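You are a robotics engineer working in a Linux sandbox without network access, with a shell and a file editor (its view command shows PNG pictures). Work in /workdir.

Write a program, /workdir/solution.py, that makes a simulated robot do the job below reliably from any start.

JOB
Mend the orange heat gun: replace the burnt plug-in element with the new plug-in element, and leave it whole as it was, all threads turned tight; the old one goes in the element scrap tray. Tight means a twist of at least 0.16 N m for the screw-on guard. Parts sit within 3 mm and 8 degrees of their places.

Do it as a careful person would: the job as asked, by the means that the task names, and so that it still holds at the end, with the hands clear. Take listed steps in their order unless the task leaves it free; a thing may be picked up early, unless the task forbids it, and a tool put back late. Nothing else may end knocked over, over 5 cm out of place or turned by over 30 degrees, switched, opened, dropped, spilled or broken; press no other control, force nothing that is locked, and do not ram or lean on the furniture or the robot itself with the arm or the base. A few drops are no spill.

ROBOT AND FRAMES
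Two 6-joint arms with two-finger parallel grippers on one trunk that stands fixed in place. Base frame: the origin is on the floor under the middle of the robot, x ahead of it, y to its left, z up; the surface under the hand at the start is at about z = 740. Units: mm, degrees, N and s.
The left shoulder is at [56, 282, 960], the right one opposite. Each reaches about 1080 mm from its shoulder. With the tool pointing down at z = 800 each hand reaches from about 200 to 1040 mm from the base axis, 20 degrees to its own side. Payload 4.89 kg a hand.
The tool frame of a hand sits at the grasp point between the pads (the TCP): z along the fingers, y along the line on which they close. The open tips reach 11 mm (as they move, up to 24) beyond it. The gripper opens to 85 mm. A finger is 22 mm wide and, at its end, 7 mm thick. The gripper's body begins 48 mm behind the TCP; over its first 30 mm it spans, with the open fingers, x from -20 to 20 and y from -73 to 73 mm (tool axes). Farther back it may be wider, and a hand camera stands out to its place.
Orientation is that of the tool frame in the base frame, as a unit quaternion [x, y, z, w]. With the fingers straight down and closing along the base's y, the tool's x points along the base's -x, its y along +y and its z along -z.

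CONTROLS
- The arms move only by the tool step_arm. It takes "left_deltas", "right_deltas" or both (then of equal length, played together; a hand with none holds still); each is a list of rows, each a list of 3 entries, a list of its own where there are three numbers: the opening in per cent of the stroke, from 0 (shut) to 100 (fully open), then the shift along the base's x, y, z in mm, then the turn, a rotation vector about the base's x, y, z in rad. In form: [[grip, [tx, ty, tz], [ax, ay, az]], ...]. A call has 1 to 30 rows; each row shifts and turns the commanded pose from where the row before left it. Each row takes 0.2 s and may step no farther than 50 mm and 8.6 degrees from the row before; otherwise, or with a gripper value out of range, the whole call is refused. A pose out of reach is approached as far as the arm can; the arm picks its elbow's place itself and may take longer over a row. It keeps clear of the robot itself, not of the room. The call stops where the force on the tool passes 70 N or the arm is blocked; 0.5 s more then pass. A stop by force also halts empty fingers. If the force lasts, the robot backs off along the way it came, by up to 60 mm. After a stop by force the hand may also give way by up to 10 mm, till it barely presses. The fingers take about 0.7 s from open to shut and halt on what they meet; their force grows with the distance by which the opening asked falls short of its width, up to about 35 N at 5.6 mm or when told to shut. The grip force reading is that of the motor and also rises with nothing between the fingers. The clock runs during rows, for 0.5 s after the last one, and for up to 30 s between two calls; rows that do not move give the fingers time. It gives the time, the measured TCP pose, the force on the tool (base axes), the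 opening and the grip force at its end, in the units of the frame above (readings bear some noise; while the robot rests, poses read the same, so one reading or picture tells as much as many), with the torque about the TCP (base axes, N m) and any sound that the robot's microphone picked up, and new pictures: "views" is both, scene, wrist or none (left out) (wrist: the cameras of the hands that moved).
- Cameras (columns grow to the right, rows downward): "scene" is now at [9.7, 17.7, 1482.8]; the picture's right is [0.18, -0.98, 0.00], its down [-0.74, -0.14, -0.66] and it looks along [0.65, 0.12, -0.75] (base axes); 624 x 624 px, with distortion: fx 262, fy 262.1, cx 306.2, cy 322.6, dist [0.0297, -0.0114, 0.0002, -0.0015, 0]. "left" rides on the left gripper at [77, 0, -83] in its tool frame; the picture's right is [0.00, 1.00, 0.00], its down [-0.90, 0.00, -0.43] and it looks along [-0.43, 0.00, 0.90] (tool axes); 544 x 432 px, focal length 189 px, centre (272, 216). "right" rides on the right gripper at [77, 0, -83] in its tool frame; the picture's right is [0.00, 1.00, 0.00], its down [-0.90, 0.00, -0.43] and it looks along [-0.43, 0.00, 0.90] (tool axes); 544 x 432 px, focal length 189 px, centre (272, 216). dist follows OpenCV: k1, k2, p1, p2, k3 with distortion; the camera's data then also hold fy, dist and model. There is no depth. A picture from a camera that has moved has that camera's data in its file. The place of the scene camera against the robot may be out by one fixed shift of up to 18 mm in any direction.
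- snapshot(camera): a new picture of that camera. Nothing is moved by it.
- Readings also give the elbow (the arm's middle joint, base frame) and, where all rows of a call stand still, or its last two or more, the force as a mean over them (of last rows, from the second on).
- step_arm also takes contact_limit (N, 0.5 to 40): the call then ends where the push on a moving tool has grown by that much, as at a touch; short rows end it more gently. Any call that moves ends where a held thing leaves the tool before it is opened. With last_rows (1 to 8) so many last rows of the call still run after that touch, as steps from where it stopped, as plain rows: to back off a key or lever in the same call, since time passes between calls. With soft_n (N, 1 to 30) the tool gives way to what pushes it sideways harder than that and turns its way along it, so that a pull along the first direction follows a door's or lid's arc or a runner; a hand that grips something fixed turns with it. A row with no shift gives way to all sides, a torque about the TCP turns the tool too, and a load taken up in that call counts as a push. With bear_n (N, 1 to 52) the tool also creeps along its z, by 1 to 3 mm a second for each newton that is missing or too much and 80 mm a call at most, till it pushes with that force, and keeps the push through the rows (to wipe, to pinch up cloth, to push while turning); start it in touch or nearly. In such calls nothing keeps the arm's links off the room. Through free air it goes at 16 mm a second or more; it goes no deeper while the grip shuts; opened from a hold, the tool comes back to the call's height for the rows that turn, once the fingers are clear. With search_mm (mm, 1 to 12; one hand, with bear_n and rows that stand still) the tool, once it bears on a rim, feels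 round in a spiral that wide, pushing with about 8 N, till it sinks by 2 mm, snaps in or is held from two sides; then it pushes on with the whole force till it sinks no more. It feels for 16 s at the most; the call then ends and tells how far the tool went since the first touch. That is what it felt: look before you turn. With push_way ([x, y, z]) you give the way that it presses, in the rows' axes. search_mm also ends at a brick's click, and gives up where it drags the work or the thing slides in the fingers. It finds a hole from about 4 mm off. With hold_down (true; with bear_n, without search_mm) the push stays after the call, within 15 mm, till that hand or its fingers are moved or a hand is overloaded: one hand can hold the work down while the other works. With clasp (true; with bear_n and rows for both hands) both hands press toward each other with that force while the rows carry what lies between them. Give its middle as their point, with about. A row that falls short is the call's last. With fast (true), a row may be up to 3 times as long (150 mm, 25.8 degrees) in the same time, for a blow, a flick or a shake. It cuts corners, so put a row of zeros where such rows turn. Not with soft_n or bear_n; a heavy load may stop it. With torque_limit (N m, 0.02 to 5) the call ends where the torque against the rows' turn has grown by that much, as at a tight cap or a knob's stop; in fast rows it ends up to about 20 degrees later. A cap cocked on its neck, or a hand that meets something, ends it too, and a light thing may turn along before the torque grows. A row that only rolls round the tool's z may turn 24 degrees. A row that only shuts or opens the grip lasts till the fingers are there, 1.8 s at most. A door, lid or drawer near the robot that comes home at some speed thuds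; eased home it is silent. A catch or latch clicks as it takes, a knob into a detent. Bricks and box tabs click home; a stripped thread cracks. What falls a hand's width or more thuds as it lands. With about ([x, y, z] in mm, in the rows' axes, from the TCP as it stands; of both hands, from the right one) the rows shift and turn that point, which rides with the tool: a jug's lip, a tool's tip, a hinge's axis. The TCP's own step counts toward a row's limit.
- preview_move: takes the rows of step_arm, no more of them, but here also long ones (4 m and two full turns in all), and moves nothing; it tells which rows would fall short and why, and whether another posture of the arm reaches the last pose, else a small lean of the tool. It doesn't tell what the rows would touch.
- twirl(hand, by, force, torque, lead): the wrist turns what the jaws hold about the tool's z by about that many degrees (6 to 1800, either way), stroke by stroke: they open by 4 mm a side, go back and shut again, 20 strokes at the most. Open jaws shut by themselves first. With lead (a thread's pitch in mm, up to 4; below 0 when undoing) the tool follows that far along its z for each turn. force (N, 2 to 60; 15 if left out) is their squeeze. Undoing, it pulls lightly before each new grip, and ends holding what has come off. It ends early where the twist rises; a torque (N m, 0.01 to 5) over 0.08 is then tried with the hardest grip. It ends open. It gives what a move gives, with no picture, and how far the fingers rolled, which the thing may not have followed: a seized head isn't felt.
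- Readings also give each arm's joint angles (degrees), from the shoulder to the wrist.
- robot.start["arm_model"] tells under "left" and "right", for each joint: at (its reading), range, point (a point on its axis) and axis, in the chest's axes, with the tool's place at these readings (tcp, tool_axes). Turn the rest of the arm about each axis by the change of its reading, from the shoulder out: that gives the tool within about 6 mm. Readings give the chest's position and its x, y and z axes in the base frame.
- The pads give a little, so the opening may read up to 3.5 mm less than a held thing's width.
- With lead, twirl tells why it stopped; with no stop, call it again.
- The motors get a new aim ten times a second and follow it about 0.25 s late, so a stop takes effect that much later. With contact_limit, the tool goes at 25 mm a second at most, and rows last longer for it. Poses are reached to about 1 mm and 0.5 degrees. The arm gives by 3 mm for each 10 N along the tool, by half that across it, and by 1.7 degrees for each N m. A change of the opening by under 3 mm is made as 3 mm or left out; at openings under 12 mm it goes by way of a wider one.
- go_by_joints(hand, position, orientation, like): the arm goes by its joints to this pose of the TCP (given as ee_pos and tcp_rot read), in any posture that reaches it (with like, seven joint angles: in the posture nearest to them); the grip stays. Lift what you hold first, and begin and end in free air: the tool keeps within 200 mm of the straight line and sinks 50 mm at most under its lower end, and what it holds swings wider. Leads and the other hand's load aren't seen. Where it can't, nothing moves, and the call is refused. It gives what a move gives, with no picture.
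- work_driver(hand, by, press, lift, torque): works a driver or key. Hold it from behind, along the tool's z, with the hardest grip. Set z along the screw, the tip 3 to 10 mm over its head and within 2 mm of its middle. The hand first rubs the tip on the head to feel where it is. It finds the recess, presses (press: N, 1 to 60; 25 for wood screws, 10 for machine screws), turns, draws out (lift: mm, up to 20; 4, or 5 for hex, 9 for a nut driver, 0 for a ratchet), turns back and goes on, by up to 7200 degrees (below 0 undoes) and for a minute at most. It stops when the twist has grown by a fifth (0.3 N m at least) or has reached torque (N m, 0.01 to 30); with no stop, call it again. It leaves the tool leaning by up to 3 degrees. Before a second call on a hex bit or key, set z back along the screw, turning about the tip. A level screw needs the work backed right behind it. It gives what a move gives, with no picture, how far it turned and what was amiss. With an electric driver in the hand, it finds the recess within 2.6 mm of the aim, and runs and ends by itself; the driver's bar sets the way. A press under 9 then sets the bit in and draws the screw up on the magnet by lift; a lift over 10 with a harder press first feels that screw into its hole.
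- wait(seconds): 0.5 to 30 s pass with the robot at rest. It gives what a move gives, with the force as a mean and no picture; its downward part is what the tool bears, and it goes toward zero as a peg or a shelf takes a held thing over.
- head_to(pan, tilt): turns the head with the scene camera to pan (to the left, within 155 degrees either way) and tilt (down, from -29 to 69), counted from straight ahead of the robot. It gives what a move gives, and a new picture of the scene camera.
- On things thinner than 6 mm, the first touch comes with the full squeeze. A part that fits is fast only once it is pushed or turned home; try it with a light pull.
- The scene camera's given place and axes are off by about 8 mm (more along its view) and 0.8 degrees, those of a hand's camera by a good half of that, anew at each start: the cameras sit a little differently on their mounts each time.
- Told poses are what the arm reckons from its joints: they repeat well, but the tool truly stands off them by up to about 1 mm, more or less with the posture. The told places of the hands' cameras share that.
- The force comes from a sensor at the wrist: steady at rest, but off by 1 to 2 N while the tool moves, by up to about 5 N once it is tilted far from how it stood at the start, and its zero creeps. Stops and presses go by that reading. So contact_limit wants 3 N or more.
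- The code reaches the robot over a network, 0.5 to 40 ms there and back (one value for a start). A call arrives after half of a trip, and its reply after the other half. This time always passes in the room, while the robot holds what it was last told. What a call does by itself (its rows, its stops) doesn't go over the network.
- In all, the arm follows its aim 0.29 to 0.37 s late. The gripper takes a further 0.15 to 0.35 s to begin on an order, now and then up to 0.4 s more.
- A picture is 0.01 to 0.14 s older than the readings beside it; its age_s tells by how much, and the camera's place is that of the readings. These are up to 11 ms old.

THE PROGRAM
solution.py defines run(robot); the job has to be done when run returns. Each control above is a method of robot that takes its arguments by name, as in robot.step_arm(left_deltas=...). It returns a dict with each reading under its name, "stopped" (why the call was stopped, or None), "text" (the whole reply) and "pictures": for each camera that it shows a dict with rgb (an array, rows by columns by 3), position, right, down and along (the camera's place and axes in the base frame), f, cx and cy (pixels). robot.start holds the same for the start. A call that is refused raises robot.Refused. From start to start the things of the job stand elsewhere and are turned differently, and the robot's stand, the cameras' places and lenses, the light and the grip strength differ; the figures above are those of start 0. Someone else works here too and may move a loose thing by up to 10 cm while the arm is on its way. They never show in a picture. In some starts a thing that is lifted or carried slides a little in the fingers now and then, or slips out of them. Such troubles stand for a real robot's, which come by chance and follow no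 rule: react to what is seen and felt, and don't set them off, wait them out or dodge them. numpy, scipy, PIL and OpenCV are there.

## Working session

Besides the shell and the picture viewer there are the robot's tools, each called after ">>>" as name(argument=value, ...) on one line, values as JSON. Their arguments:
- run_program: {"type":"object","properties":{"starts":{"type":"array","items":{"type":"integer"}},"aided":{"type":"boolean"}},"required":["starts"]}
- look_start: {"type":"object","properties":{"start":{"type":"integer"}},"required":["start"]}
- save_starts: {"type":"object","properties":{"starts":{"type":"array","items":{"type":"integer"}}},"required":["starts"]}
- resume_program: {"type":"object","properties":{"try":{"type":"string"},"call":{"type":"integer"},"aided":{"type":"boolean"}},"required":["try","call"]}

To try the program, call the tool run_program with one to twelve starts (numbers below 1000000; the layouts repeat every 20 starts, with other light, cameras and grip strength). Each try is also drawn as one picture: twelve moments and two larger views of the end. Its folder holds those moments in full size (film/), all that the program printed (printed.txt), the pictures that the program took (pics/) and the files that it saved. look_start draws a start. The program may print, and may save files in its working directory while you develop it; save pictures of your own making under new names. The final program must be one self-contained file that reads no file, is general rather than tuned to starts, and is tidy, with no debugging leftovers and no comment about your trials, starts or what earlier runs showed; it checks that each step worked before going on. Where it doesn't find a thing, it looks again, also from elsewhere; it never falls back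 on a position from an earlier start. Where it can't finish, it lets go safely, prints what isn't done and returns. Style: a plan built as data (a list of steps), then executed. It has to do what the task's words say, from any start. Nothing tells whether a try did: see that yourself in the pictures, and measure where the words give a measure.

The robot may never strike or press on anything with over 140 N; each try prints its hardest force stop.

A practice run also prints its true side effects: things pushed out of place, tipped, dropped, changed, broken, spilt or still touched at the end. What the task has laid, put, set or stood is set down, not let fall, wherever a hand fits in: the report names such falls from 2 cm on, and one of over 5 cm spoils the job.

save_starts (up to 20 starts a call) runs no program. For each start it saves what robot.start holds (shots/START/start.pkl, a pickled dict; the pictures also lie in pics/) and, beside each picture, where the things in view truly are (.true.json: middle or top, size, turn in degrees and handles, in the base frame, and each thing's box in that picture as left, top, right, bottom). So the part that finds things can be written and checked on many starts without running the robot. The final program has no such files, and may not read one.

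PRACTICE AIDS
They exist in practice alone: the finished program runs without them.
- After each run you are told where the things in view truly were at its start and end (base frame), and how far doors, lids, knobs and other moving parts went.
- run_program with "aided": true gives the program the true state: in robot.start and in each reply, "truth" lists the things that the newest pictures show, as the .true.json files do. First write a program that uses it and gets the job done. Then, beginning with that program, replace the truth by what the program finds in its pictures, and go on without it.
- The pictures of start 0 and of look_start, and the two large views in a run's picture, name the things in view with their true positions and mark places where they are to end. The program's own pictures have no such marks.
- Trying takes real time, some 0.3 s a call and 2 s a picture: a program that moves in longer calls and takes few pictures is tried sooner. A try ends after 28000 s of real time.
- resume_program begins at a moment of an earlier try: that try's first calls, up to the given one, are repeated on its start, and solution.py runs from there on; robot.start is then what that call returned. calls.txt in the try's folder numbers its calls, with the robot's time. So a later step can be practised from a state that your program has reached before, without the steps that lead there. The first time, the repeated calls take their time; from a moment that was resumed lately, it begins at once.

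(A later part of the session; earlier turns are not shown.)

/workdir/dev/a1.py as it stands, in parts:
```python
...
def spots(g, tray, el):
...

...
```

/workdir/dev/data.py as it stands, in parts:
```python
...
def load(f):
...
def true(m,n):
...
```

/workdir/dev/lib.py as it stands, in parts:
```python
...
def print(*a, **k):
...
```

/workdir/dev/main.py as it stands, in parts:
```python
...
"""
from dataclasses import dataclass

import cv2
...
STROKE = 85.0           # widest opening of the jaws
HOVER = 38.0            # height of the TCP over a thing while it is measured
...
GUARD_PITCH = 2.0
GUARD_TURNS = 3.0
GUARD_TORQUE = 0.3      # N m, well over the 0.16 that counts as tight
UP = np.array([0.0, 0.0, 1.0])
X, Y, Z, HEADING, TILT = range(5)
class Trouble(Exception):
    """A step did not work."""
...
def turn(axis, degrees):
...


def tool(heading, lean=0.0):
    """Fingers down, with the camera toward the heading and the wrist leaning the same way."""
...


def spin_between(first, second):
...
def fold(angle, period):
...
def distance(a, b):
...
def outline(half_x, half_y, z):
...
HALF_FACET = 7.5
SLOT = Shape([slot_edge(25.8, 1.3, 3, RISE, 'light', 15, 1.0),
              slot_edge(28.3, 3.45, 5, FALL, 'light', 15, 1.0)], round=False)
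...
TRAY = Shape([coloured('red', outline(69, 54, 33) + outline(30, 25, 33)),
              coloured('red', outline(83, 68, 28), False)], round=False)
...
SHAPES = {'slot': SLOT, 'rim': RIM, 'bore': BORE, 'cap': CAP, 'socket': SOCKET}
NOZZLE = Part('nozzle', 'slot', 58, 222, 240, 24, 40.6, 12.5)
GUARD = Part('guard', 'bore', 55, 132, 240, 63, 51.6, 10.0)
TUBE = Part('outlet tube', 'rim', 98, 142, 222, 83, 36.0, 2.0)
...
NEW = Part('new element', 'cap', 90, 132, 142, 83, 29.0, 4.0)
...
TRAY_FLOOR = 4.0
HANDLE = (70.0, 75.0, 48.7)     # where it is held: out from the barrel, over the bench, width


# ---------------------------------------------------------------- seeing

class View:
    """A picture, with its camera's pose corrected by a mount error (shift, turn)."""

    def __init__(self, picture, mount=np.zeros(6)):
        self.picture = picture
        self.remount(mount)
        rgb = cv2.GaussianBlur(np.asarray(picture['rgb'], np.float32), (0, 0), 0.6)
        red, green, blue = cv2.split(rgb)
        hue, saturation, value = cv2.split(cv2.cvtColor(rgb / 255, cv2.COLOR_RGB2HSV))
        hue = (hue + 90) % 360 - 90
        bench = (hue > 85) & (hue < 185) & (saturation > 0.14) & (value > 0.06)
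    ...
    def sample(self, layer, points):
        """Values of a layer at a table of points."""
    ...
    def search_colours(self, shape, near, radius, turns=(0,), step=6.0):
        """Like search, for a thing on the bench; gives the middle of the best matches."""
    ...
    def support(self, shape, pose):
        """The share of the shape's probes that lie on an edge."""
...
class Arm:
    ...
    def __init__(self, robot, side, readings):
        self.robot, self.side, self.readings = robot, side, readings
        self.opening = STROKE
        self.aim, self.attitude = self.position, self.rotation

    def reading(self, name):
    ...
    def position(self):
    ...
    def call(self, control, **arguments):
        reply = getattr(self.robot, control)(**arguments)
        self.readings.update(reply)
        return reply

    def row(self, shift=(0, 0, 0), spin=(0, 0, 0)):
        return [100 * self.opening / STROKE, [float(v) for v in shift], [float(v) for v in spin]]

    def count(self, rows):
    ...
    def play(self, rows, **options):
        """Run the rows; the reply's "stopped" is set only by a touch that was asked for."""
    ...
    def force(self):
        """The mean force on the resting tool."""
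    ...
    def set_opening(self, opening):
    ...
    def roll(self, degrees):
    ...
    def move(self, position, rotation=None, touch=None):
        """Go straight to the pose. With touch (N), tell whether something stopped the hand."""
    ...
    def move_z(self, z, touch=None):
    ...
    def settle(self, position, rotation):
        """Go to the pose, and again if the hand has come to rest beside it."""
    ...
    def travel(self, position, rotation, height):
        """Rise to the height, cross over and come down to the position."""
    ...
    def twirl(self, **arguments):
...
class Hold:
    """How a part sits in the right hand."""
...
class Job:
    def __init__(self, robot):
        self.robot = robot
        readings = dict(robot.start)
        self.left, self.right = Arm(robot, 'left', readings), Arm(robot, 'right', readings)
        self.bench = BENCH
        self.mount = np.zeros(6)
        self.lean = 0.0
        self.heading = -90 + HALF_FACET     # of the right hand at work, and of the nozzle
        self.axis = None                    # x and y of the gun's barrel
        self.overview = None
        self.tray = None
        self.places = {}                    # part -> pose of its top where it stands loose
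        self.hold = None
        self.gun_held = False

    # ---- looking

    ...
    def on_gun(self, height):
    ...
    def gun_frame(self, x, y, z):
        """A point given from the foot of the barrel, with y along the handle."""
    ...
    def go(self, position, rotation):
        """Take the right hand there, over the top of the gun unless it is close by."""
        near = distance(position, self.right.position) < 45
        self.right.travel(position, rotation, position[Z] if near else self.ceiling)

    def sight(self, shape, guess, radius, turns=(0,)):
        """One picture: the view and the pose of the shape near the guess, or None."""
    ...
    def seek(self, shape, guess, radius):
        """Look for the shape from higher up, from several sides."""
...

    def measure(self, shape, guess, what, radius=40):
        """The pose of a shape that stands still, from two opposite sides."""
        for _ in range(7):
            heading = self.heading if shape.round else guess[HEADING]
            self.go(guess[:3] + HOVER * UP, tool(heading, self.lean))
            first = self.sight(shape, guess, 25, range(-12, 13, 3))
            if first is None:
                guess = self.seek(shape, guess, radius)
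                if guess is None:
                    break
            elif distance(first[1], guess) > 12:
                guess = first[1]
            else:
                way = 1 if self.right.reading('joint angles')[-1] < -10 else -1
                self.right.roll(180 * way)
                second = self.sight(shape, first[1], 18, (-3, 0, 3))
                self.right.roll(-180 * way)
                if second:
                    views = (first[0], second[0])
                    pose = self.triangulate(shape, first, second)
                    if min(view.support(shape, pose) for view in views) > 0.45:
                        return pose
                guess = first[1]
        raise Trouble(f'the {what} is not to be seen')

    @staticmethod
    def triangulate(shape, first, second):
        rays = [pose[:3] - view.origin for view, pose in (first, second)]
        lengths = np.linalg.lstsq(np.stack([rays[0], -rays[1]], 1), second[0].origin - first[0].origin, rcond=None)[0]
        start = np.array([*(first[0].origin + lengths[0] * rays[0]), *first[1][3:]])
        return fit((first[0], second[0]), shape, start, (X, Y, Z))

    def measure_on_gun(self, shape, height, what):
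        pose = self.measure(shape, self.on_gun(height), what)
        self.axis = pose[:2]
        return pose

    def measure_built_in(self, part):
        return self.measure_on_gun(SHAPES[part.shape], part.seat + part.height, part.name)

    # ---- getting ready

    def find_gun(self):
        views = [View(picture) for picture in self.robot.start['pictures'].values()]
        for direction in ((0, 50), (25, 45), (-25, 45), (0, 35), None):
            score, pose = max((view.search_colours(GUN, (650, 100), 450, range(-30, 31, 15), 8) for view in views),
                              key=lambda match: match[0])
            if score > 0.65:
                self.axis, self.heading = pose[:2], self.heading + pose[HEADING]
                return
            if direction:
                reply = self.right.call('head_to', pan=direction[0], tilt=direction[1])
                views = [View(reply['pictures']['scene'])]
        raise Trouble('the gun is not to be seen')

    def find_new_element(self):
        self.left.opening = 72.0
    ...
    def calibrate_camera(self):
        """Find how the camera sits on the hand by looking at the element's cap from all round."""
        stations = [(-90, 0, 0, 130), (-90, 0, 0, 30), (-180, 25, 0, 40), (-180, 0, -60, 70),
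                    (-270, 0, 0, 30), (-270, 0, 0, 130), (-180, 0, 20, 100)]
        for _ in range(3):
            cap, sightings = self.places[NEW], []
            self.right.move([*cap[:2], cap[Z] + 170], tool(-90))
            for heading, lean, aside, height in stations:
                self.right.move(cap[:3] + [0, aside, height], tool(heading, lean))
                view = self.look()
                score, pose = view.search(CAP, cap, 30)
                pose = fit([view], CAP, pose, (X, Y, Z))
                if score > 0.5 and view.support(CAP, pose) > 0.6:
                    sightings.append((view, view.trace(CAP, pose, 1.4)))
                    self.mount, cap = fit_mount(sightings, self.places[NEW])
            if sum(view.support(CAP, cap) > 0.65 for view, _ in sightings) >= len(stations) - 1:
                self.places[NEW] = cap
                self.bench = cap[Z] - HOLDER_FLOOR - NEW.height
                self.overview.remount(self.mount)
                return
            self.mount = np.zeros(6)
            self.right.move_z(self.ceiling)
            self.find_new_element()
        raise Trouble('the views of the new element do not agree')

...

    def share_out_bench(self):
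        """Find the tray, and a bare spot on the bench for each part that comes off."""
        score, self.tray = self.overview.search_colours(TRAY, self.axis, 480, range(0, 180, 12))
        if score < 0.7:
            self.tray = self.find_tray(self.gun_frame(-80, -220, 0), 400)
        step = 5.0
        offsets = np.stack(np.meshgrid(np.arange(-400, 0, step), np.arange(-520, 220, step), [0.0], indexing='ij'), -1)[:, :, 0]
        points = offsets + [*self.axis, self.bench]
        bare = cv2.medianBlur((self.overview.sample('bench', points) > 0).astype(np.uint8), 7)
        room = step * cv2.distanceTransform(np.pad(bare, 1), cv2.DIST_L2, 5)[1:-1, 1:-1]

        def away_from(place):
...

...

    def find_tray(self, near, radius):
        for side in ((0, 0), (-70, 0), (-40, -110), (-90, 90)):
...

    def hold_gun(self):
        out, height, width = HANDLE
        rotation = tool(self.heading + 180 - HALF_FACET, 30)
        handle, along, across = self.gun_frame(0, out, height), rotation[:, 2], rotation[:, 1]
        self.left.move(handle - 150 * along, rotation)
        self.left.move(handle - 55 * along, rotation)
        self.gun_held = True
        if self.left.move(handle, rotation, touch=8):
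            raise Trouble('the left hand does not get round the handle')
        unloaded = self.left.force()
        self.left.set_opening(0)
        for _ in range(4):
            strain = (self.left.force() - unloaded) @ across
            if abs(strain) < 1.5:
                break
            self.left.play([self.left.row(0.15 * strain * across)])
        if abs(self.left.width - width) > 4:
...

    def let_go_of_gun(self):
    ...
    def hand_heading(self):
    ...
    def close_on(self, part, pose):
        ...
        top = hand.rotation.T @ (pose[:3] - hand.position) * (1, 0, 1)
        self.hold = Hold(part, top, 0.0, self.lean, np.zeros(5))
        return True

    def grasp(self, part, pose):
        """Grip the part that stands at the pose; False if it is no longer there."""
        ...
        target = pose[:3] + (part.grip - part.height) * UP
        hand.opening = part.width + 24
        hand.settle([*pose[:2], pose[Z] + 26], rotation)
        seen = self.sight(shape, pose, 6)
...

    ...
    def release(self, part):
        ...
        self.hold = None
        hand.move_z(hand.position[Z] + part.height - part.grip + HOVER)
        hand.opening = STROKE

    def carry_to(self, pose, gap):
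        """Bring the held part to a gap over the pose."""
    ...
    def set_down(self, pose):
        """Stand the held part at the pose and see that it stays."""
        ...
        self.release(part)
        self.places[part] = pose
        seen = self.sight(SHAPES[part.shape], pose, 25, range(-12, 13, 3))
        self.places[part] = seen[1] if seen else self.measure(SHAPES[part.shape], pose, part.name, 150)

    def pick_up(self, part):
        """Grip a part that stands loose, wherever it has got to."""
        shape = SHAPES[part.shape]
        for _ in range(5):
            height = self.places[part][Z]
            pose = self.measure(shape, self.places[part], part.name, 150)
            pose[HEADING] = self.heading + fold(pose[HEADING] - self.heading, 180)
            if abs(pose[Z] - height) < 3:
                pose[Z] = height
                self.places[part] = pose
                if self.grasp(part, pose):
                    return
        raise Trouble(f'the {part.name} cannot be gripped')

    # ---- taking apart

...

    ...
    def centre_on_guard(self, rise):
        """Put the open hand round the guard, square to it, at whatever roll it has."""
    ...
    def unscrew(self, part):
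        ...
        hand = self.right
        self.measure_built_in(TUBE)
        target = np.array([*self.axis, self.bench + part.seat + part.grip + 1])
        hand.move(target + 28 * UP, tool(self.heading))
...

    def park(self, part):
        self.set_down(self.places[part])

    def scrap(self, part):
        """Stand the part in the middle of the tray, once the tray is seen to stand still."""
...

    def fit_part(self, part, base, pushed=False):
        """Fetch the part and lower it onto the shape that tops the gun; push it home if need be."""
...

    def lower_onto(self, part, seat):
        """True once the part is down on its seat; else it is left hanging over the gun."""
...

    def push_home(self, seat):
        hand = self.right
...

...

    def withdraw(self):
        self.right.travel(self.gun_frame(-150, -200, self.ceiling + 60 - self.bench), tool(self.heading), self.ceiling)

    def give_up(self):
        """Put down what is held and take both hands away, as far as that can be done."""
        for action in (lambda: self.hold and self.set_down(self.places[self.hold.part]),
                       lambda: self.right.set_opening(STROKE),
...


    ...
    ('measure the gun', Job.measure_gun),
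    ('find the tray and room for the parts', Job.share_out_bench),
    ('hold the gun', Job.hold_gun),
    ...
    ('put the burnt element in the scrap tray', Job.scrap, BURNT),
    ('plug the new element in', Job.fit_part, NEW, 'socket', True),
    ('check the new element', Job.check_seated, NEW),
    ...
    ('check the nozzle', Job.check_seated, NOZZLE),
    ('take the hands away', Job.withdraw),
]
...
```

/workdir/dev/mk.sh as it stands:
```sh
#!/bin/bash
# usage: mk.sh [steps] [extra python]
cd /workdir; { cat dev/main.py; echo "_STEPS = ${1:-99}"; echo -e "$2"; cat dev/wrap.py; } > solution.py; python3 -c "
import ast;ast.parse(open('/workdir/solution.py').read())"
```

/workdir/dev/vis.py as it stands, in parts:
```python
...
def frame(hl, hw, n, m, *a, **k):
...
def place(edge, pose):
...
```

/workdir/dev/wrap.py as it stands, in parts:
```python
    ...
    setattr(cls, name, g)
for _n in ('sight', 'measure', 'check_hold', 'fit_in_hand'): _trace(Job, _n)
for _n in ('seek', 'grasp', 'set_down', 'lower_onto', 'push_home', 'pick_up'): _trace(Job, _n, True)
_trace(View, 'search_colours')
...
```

```bash
cd /workdir; cat dev/data.py | head -40; python3 - <<'EOF'
import json,glob
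for s in range(20):
    T={}
    for f in glob.glob(f'shots/{s}/**/*.true.json',recursive=True):
        d=json.load(open(f))
        for o in (d if isinstance(d,list) else d.get('things',[])):
            if 'centre' in o: T[o['name']]=o
    g=[o for k,o in T.items() if 'nozzle' in k][0]['centre']
    print(s,g[:2],[(k[:14],[round(o['centre'][0]-g[0]),round(o['centre'][1]-g[1])],o['yaw'],[round(x) for x in o['size']]) for k,o in T.items() if not any(w in k for w in('nozzle','guard','tube','sleeve','plug-in','body','leaflet'))])
EOF
```

```text
import pickle,glob,cv2,numpy as np,os
RUNS=sorted(glob.glob('/workdir/runs/012_start*')+glob.glob('/workdir/runs/018_start*'),key=lambda s:int(s.split('start')[-1]))
def load(f):
    m=pickle.load(open(f,'rb')); m['pic']['rgb']=cv2.imread(f[:-4]+'.png')[:,:,::-1].copy(); m['file']=f
    for k in ('position','right','down','along'): m['pic'][k]=np.array(m['pic'][k],float)
    return m
def shots(run,name): return [load(f) for f in sorted(glob.glob(f'{run}/s*_{name}.pkl'))]
def true(m,n):
    o=[o for o in (m['truth'] or []) if n in o['name'] and 'centre' in o]
    return o[0] if o else None
0 [600.0, 120.0] [('element scrap ', [-82, -283], -95.0, [150, 120, 35])]
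1 [600.0, 120.0] []
2 [600.0, 120.0] [('element scrap ', [-85, -329], -98.0, [150, 120, 35])]
3 [600.0, 170.0] []
4 [600.0, 70.0] [('element scrap ', [-34, -347], -120.0, [150, 120, 35])]
5 [600.0, 220.0] [('element scrap ', [-96, -202], -84.0, [150, 120, 35])]
6 [650.0, 170.0] []
7 [600.0, 70.0] []
8 [650.0, 170.0] []
9 [650.0, 120.0] []
10 [650.0, 70.0] []
11 [600.0, 120.0] []
12 [650.0, 70.0] [('element scrap ', [-46, -319], -80.0, [150, 120, 35])]
13 [600.0, 220.0] [('element scrap ', [-130, -307], -122.0, [150, 120, 35])]
14 [600.0, 70.0] []
15 [650.0, 70.0] [('element scrap ', [-132, -200], -116.0, [150, 120, 35])]
16 [700.0, 170.0] []
17 [650.0, 70.0] []
18 [650.0, 120.0] []
19 [600.0, 120.0] []
```

View /workdir/runs/023_start16/film.png

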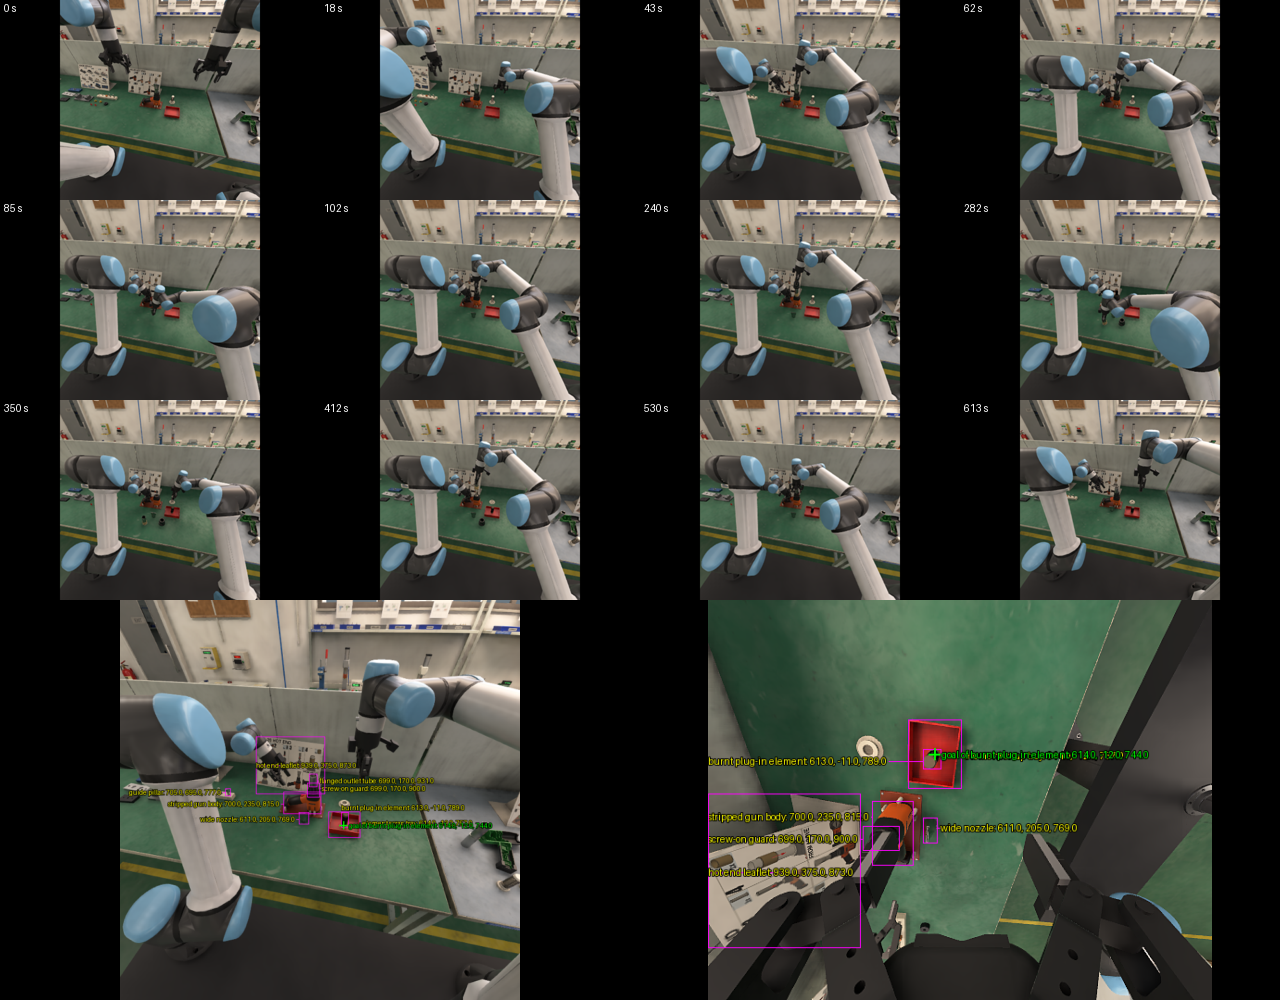

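```bash
cd /workdir; cp dev/main.py dev/main_v1.py; python3 - <<'EOF'
p='dev/main.py'; s=open(p).read()
def between(a,b): return s[s.index(a):s.index(b)]
def rep(old,new):
    global s
    assert s.count(old)==1,(s.count(old),old[:80]); s=s.replace(old,new)

rep('''HANDLE = (70.0, 75.0, 48.7)     # where it is held: out from the barrel, over the bench, width
''','''HANDLE = (70.0, 75.0, 48.7)     # where it is held: out from the barrel, over the bench, width

# Upright cylinders (x, y, radius, top) round the gun, its stand and the left hand on its handle.
GUN_BULK = ([(0, 0, 32, 290), (0, 0, 52, 75), (-40, 102, 32, 600), (40, 102, 32, 600)]
            + [(0, y, 32, 110) for y in (40, 80)] + [(0, y, 48, 600) for y in (140, 190, 240)])


def underside(opening):
    """Points on the lowest faces of the hand, in the tool's frame."""
    fingers = [(x, side * (opening / 2 + out), z) for x in (-12, 0, 12) for side in (1, -1)
               for out, z in ((0, 20), (8, 20), (22, -20))]
    knuckles = [(x, y, -45) for x in (-20, 0, 20) for y in np.linspace(-73, 73, 11)]
    camera = [(x, y, -65) for x in (40, 60, 80, 100) for y in (-25, 0, 25)]
    return np.array(fingers + knuckles + camera + [(-42, y, -90) for y in (-25, 0, 25)])
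''')

rep('''        self.opening = STROKE
        self.aim, self.attitude''','''        self.opening = STROKE
        self.clicked = False        # the last sound of a push fit was its going home
        self.aim, self.attitude''')
rep('''        self.readings.update(reply)
        return reply
''','''        self.readings.update(reply)
        for sound in re.findall('snap|pop', str(reply.get('heard'))):
            self.clicked = sound == 'snap'
        return reply
''')
rep("from dataclasses import dataclass\n","import re\nfrom dataclasses import dataclass\n")

rep('''        self.tray = None
        self.places = {}                    # part -> pose of its top where it stands loose
''','''        self.tray = None
        self.holder = None                  # x and y of the new element's holder
        self.spots = None                   # points of the bench, and the bare room round each
        self.room = None
        self.places = {}                    # part -> pose of its top where it stands loose
''')
rep('''        """Take the right hand there, over the top of the gun unless it is close by."""
        near = distance(position, self.right.position) < 45
        self.right.travel(position, rotation, position[Z] if near else self.ceiling)
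''','''        """Take the right hand there, over the top of the gun unless it is all but there."""
        hand = self.right
        near = distance(position, hand.position) < 30 and np.linalg.norm(spin_between(hand.rotation, rotation)) < 0.3
        hand.travel(position, rotation, position[Z] if near else self.ceiling)
''')
rep(between('    def measure(self, shape, guess, what, radius=40):','    @staticmethod\n    def triangulate'),
'''    def measure_on_gun(self, shape, height, what):
        """The pose of the shape that tops the gun, seen from two opposite sides."""
        guess = self.on_gun(height)
        for _ in range(6):
            self.go(guess[:3] + HOVER * UP, tool(self.heading, self.lean))
            first = self.sight(shape, guess, 25, range(-12, 13, 3))
            if first is None:
                guess = self.seek(shape, guess, 120)
                if guess is None:
                    break
                continue
            if distance(first[1], guess) < 12:
                way = 1 if self.right.reading('joint angles')[-1] < -10 else -1
                self.right.roll(180 * way)
                second = self.sight(shape, first[1], 18, (-3, 0, 3))
                self.right.roll(-180 * way)
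                pose = second and self.triangulate(shape, first, second)
                if second and min(view.support(shape, pose) for view, _ in (first, second)) > 0.45:
                    self.axis = pose[:2]
                    return pose
            guess = first[1]
        raise Trouble(f'the {what} is not to be seen')

''')
rep(between('    def measure_on_gun(self, shape, height, what):\n        pose = self.measure(','    def measure_built_in'),'')
rep('''    # ---- getting ready
''','''    def locate(self, part):
        """Hover over a loose part, wherever it has got to, till it is seen where it was expected."""
        shape, hand = SHAPES[part.shape], self.right
        for _ in range(7):
            guess = self.places[part]
            hand.opening = part.width + 24
            self.go(guess[:3] + HOVER * UP, tool(self.grip_heading(part, guess), self.lean))
            seen = self.sight(shape, guess, 25, range(-12, 13, 3))
            pose = seen[1] if seen else self.seek(shape, guess, 150)
            if pose is None:
                break
            pose[HEADING] = self.heading + fold(pose[HEADING] - self.heading, 180)
            self.places[part] = pose
            if seen and distance(pose, guess) < 5:
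                return pose
        raise Trouble(f'the {part.name} is not to be seen')

    # ---- keeping clear

    def obstacles(self, but):
        """Upright cylinders (x, y, radius, top) round all that stands on the bench but one part."""
        walls = np.array(outline(72, 57, 0)) @ turn('z', self.tray[HEADING]).T + self.tray[:3]
        return np.array([(*self.gun_frame(x, y, 0)[:2], *size) for x, y, *size in GUN_BULK]
                        + [(*point[:2], 12, 36) for point in walls] + [(*self.holder, 32, 15)]
                        + [(*pose[:2], max(part.width / 2 + 6, 22), pose[Z] - self.bench)
                           for part, pose in self.places.items() if part is not but])

    def grip_heading(self, part, pose):
        """The hand's heading for a loose part: the usual one, unless something is in the way."""
        is_round = SHAPES[part.shape].round
        usual = self.heading if is_round else pose[HEADING]
        cylinders = self.obstacles(part)
        grip = pose[:3] + (part.grip - part.height - self.bench) * UP

        def merit(spin):
            points = (underside(part.width + 24) @ tool(usual + spin, self.lean).T + grip)[:, None]
            beside = np.linalg.norm(points[..., :2] - cylinders[:, :2], axis=-1) - cylinders[:, 2]
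            clearance = np.maximum(beside, points[..., Z] - cylinders[:, 3]).min()
            return min(clearance, 8) - 0.005 * abs(spin) - 0.02 * abs(fold(spin, 180))

        spin = max((spin for spin in range(-165, 181, 15) if is_round or abs(fold(spin, 180)) <= 45), key=merit)
        if merit(spin) < -8:
            raise Trouble(f'there is no room to grip the {part.name}')
        return usual + spin

    def free_spot(self, part):
        """A pose for the part on the bare bench, well away from the gun and the other things."""
        def away_from(place):
            return np.linalg.norm(self.spots - place[:2], axis=-1)

        offsets = self.spots - self.axis
        spare = np.minimum.reduce([self.room - 60, away_from(self.tray) - 160, away_from(self.holder) - 140,
                                   -140 - offsets[..., X], 70 - offsets[..., Y]]
                                  + [away_from(pose) - 110 for pose in self.places.values()])
        merit = np.minimum(spare, 15) - 0.1 * np.abs(away_from(self.axis) - 235)
        best = np.unravel_index(merit.argmax(), merit.shape)
        if spare[best] < -20:
            raise Trouble('there is no room on the bench')
        return np.array([*self.spots[best], self.bench + part.height, self.heading, 0.0])

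    # ---- getting ready
''')
rep('''                self.places[NEW] = cap
''','''                self.places[NEW], self.holder = cap, cap[:2]
''')
rep(between('    def share_out_bench(self):','    def find_tray(self'),
'''    def survey_bench(self):
        """Find the tray, and map where the bench is bare."""
        score, self.tray = self.overview.search_colours(TRAY, self.axis, 480, range(0, 180, 12))
        if score < 0.7:
            self.tray = self.find_tray(self.gun_frame(-80, -220, 0), 400)
        step = 5.0
        grid = np.stack(np.meshgrid(np.arange(-400, 0, step), np.arange(-520, 220, step), indexing='ij'), -1)
        self.spots = grid + self.axis
        points = np.dstack([self.spots, np.full(grid.shape[:2], self.bench)])
        bare = cv2.medianBlur((self.overview.sample('bench', points) > 0).astype(np.uint8), 7)
        self.room = step * cv2.distanceTransform(np.pad(bare, 1), cv2.DIST_L2, 5)[1:-1, 1:-1]

''')
rep(between('    def hold_gun(self):','        unloaded = self.left.force()'),
'''    def hold_gun(self):
        out, height, width = HANDLE
        for _ in range(3):
            rotation = tool(self.heading + 180 - HALF_FACET, 30)
            handle, along, across = self.gun_frame(0, out, height), rotation[:, 2], rotation[:, 1]
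            self.left.move(handle - 150 * along, rotation)
            self.left.move(handle - 75 * along, rotation)
            self.gun_held = True
            if self.sight(SLOT, self.on_gun(NOZZLE.seat + NOZZLE.height), 3):
                if not self.left.move(handle, rotation, touch=8):
                    break
            self.let_go_of_gun()
            self.heading = self.measure_built_in(NOZZLE)[HEADING]
        else:
            raise Trouble('the left hand does not get round the handle')
''')
rep(between('    def grasp(self, part, pose):','        hand.opening = part.width + 24\n        hand.settle([*pose[:2], pose[Z] + 26]'),
'''    def grasp(self, part, pose, heading):
        """Grip the part that stands at the pose; False if it is no longer there."""
        hand, shape = self.right, SHAPES[part.shape]
        rotation = tool(heading, self.lean)
        target = pose[:3] + (part.grip - part.height) * UP
''')
rep('''        self.hold = Hold(part, top, 0.0, self.lean, np.zeros(5))
        return True
''','''        spin = 0.0 if SHAPES[part.shape].round else fold(pose[HEADING] - self.hand_heading(), 180)
        self.hold = Hold(part, top, spin, self.lean, np.zeros(5))
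        self.places.pop(part, None)
        return True
''')
rep('''        hand.move_z(hand.position[Z] + part.height - part.grip + HOVER)
        hand.opening = STROKE
''','''        hand.move_z(hand.position[Z] + part.height - part.grip + HOVER)
''')
rep(between('        self.places[part] = pose\n        seen = self.sight(SHAPES[part.shape], pose, 25','    # ---- taking apart'),
'''        self.places[part] = pose
        seen = self.sight(SHAPES[part.shape], pose, 25, range(-12, 13, 3))
        self.places[part] = seen[1] if seen else self.locate(part)

    def park(self, part):
        self.set_down(self.free_spot(part))

    def pick_up(self, part):
        """Grip a part that stands loose, with the hand square to it."""
        for _ in range(6):
            pose = self.locate(part)
            if self.grasp(part, pose, self.grip_heading(part, pose)):
                self.right.move_z(self.right.position[Z] + 40)
                if abs(self.hold.spin) < 10:
                    return
                self.park(part)
        raise Trouble(f'the {part.name} cannot be gripped')

''')
rep('''            if self.grasp(part, pose):
                return
        raise Trouble(f'the {part.name} cannot be gripped')

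    def pull_off''','''            if self.grasp(part, pose, self.heading if SHAPES[part.shape].round else pose[HEADING]):
                return
        raise Trouble(f'the {part.name} cannot be gripped')

    def pull_off''')
rep('''        self.measure_built_in(TUBE)
        target = np.array''','''        hand.opening = STROKE
        self.measure_built_in(TUBE)
        target = np.array''')
rep('''    def park(self, part):
        self.set_down(self.places[part])

''','')
rep('''        guess = self.on_gun(height)
        for _ in range(6):
''','''        guess = self.on_gun(height)
        self.right.opening = STROKE
        for _ in range(6):
''')
rep('''        hand.opening = STROKE
        self.measure_built_in(TUBE)
''','''        self.measure_built_in(TUBE)
''')
rep(between('    def fit_part(self, part, base, pushed=False):','    def lower_onto(self'),
'''    def fit_part(self, part, base, fasten, take_off):
        """Fetch the part, lower it onto the shape that tops the gun and fasten it.

        If it does not go on or does not sit right, it is put down and gripped afresh.
        """
        for _ in range(4):
            seat = self.measure_on_gun(SHAPES[base], part.below, f'seat of the {part.name}')
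            seat[Z], seat[HEADING] = self.bench + part.seat + part.height, self.heading
            self.pick_up(part)
            self.right.clicked = False
            if self.lower_onto(part, seat):
                if fasten(self, part):
                    return
                take_off(self, part)
            self.park(part)
        raise Trouble(f'the {part.name} does not go onto its seat')

''')
rep(between('    def push_home(self, seat):','    def withdraw(self):'),
'''    def leave_seated(self, part):
        """Let go of the part; True if it is then seen to sit in its place."""
        self.release(part)
        pose = self.measure_built_in(part)
        square = SHAPES[part.shape].round or abs(fold(pose[HEADING] - self.heading, 180)) < 5
        return square and abs(pose[Z] - self.bench - part.seat - part.height) < 2.2

    def push_home(self, part):
        hand = self.right
        for _ in range(18):
            if hand.clicked or hand.reading('wrist_force')[Z] > 50:
                break
            hand.play([hand.row(-2 * UP), hand.row()])
        hand.play([hand.row((hand.position - hand.aim - 1) * UP), hand.row()])
        return self.leave_seated(part) and hand.clicked

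    def screw_tight(self, part):
        """Turn the guard till the twist is reached; True if that is at the end of its thread."""
        hand = self.right
        hand.set_opening(part.width + 16)
        self.hold = None
        turned, tight = 0.0, False
        while not tight and turned < 360 * (GUARD_TURNS + 3):
            self.centre_on_guard(2)
            why, rolled = hand.twirl(by=405, force=20, lead=GUARD_PITCH, torque=GUARD_TORQUE)
            turned, tight = turned + max(rolled, 45), 'torque asked' in why
        hand.set_opening(part.width + 24)
        hand.move_z(self.bench + TUBE.seat + TUBE.height + 18)
        hand.move(hand.aim, tool(self.heading, self.lean))
        return tight and turned > 360 * (GUARD_TURNS - 0.6)

    def check_gun(self):
        pose = self.measure_built_in(NOZZLE)
        if abs(pose[Z] - self.bench - NOZZLE.seat - NOZZLE.height) > 2.5:
            raise Trouble('the gun does not stand as it did')

''')
rep("lambda: self.hold and self.set_down(self.places[self.hold.part]),","lambda: self.hold and self.park(self.hold.part),")
rep("Job.share_out_bench","Job.survey_bench")
rep(between("    ('plug the new element in'","    ('take the hands away'"),
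'''    ('plug the new element in', Job.fit_part, NEW, 'socket', Job.push_home, Job.pull_off),
    ('put the tube and its sleeve back', Job.fit_part, TUBE, 'cap', Job.leave_seated, Job.lift_off),
    ('screw the guard on tight', Job.fit_part, GUARD, 'rim', Job.screw_tight, Job.unscrew),
    ('push the nozzle on', Job.fit_part, NOZZLE, 'rim', Job.push_home, Job.pull_off),
    ('let go of the gun', Job.let_go_of_gun),
    ('check the gun', Job.check_gun),
''')
open(p,'w').write(s)
p='dev/wrap.py'; s=open(p).read()
s=s.replace("('sight', 'measure', 'check_hold', 'fit_in_hand')","('sight', 'measure_on_gun', 'check_hold', 'fit_in_hand', 'locate', 'grip_heading', 'free_spot', 'leave_seated')").replace("'lower_onto', 'push_home', 'pick_up')","'lower_onto', 'pick_up')")
open(p,'w').write(s)
EOF
dev/mk.sh; python3 -m pyflakes dev/main.py 2>/dev/null; grep -n "self.measure(" dev/main.py
```

```text
(no output)
```

>>> run_program(starts=[16,1,2,5], aided=true)

```text
start 16: the program ran to its end; ended at 613 s after 305 calls; force stops 0; side effects: none; picture: runs/024_start16/film.png
truly, at the start (base frame, mm): flanged outlet tube middle [700.0, 170.0, 931.0], turned -90.0 degrees; new plug-in element middle [780.0, 0.0, 788.0], turned -90.0 degrees; screw-on guard middle [700.0, 170.0, 899.0], turned -90.0 degrees; wide nozzle middle [700.0, 170.0, 991.0], turned -90.0 degrees; element scrap tray top [614.0, -12.0, 744.0], turned 90.0 degrees
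truly, at the end (base frame, mm): flanged outlet tube middle [699.0, 169.0, 931.0], turned -91.0 degrees; new plug-in element middle [699.0, 170.0, 917.0], turned -90.0 degrees; screw-on guard middle [699.0, 170.0, 899.0], turned -4.0 degrees; wide nozzle middle [699.0, 169.0, 992.0], turned -91.0 degrees; burnt plug-in element middle [617.0, -11.0, 789.0], turned -90.0 degrees; element scrap tray top [614.0, -12.0, 744.0], turned 90.0 degrees; stripped gun body middle [699.0, 235.0, 815.0], turned -90.0 degrees; hot end leaflet middle [939.0, 375.0, 873.0], turned -95.0 degrees; element scrap tray middle [614.0, -12.0, 757.0], turned 90.0 degrees; guide pillar middle [705.0, 695.0, 777.0], turned -90.0 degrees
The heat gun is mended.

start 1: the program ran to its end; ended at 659 s after 342 calls; force stops 0; side effects: none; picture: runs/024_start1/film.png
truly, at the start (base frame, mm): flanged outlet tube middle [600.0, 120.0, 931.0], turned -90.0 degrees; new plug-in element middle [680.0, -50.0, 788.0], turned -90.0 degrees; screw-on guard middle [600.0, 120.0, 899.0], turned -90.0 degrees; wide nozzle middle [600.0, 120.0, 991.0], turned -90.0 degrees; element scrap tray top [462.0, 47.0, 744.0], turned 106.0 degrees
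truly, at the end (base frame, mm): flanged outlet tube middle [598.0, 119.0, 931.0], turned -90.0 degrees; new plug-in element middle [599.0, 119.0, 917.0], turned -92.0 degrees; screw-on guard middle [599.0, 119.0, 900.0], turned -2.0 degrees; wide nozzle middle [598.0, 119.0, 992.0], turned -91.0 degrees; burnt plug-in element middle [461.0, 47.0, 789.0], turned -90.0 degrees; element scrap tray top [462.0, 47.0, 744.0], turned 106.0 degrees; stripped gun body middle [599.0, 184.0, 815.0], turned -90.0 degrees; hot end leaflet middle [807.0, 401.0, 873.0], turned -96.0 degrees; element scrap tray middle [462.0, 47.0, 757.0], turned 106.0 degrees; guide pillar middle [605.0, 645.0, 777.0], turned -90.0 degrees
The heat gun is mended.

start 2: the program ran to its end; ended at 338 s after 162 calls; force stops 0; side effects: none; picture: runs/024_start2/film.png
truly, at the start (base frame, mm): flanged outlet tube middle [600.0, 120.0, 931.0], turned -90.0 degrees; new plug-in element middle [680.0, -50.0, 788.0], turned -90.0 degrees; screw-on guard middle [600.0, 120.0, 899.0], turned -90.0 degrees; wide nozzle middle [600.0, 120.0, 991.0], turned -90.0 degrees; element scrap tray top [515.0, -209.0, 744.0], turned -98.0 degrees; element scrap tray middle [515.0, -209.0, 757.0], turned -98.0 degrees
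truly, at the end (base frame, mm): flanged outlet tube middle [361.0, -135.0, 789.0], turned -93.0 degrees; mica sleeve middle [361.0, -136.0, 760.0], turned -94.0 degrees; new plug-in element middle [680.0, -50.0, 788.0], turned -90.0 degrees; screw-on guard middle [371.0, 161.0, 767.0], turned 0.0 degrees; wide nozzle middle [421.0, -30.0, 769.0], turned -91.0 degrees; burnt plug-in element middle [601.0, 120.0, 917.0], turned -90.0 degrees; element scrap tray top [515.0, -209.0, 744.0], turned -98.0 degrees; stripped gun body middle [601.0, 185.0, 815.0], turned -90.0 degrees; hot end leaflet middle [791.0, 304.0, 873.0], turned -85.0 degrees; element scrap tray middle [515.0, -209.0, 757.0], turned -98.0 degrees; guide pillar middle [605.0, 645.0, 777.0], turned -90.0 degrees
Could not pull the burnt element out: the burnt element is not to be seen.
Not done: pull the burnt element out; put the burnt element in the scrap tray; plug the new element in; put the tube and its sleeve back; screw the guard on tight; push the nozzle on; let go of the gun; check the gun; take the hands away.

start 5: the program ran to its end; ended at 97 s after 75 calls; force stops 0; side effects: none; picture: runs/024_start5/film.png
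truly, at the start (base frame, mm): flanged outlet tube middle [600.0, 220.0, 931.0], turned -90.0 degrees; new plug-in element middle [680.0, 50.0, 788.0], turned -90.0 degrees; screw-on guard middle [600.0, 220.0, 899.0], turned -90.0 degrees; wide nozzle middle [600.0, 220.0, 991.0], turned -90.0 degrees; element scrap tray top [504.0, 18.0, 744.0], turned -84.0 degrees; element scrap tray middle [504.0, 18.0, 757.0], turned -84.0 degrees
truly, at the end (base frame, mm): flanged outlet tube middle [599.0, 220.0, 931.0], turned -90.0 degrees; new plug-in element middle [680.0, 50.0, 788.0], turned -90.0 degrees; screw-on guard middle [599.0, 220.0, 899.0], turned -90.0 degrees; wide nozzle middle [369.0, 270.0, 769.0], turned -91.0 degrees; element scrap tray top [504.0, 18.0, 744.0], turned -84.0 degrees; stripped gun body middle [599.0, 285.0, 815.0], turned -90.0 degrees; hot end leaflet middle [792.0, 550.0, 873.0], turned -93.0 degrees; element scrap tray middle [504.0, 18.0, 757.0], turned -84.0 degrees; guide pillar middle [605.0, 745.0, 777.0], turned -90.0 degrees
Could not put the nozzle down: the right hand cannot reach [ 369.  269. 1062.].
While letting go: the right hand cannot reach [ 369.  270. 1062.]
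Not done: put the nozzle down; unscrew the guard; put the guard down; lift the tube and its sleeve off; put the tube down; pull the burnt element out; put the burnt element in the scrap tray; plug the new element in; put the tube and its sleeve back; screw the guard on tight; push the nozzle on; let go of the gun; check the gun; take the hands away.
```

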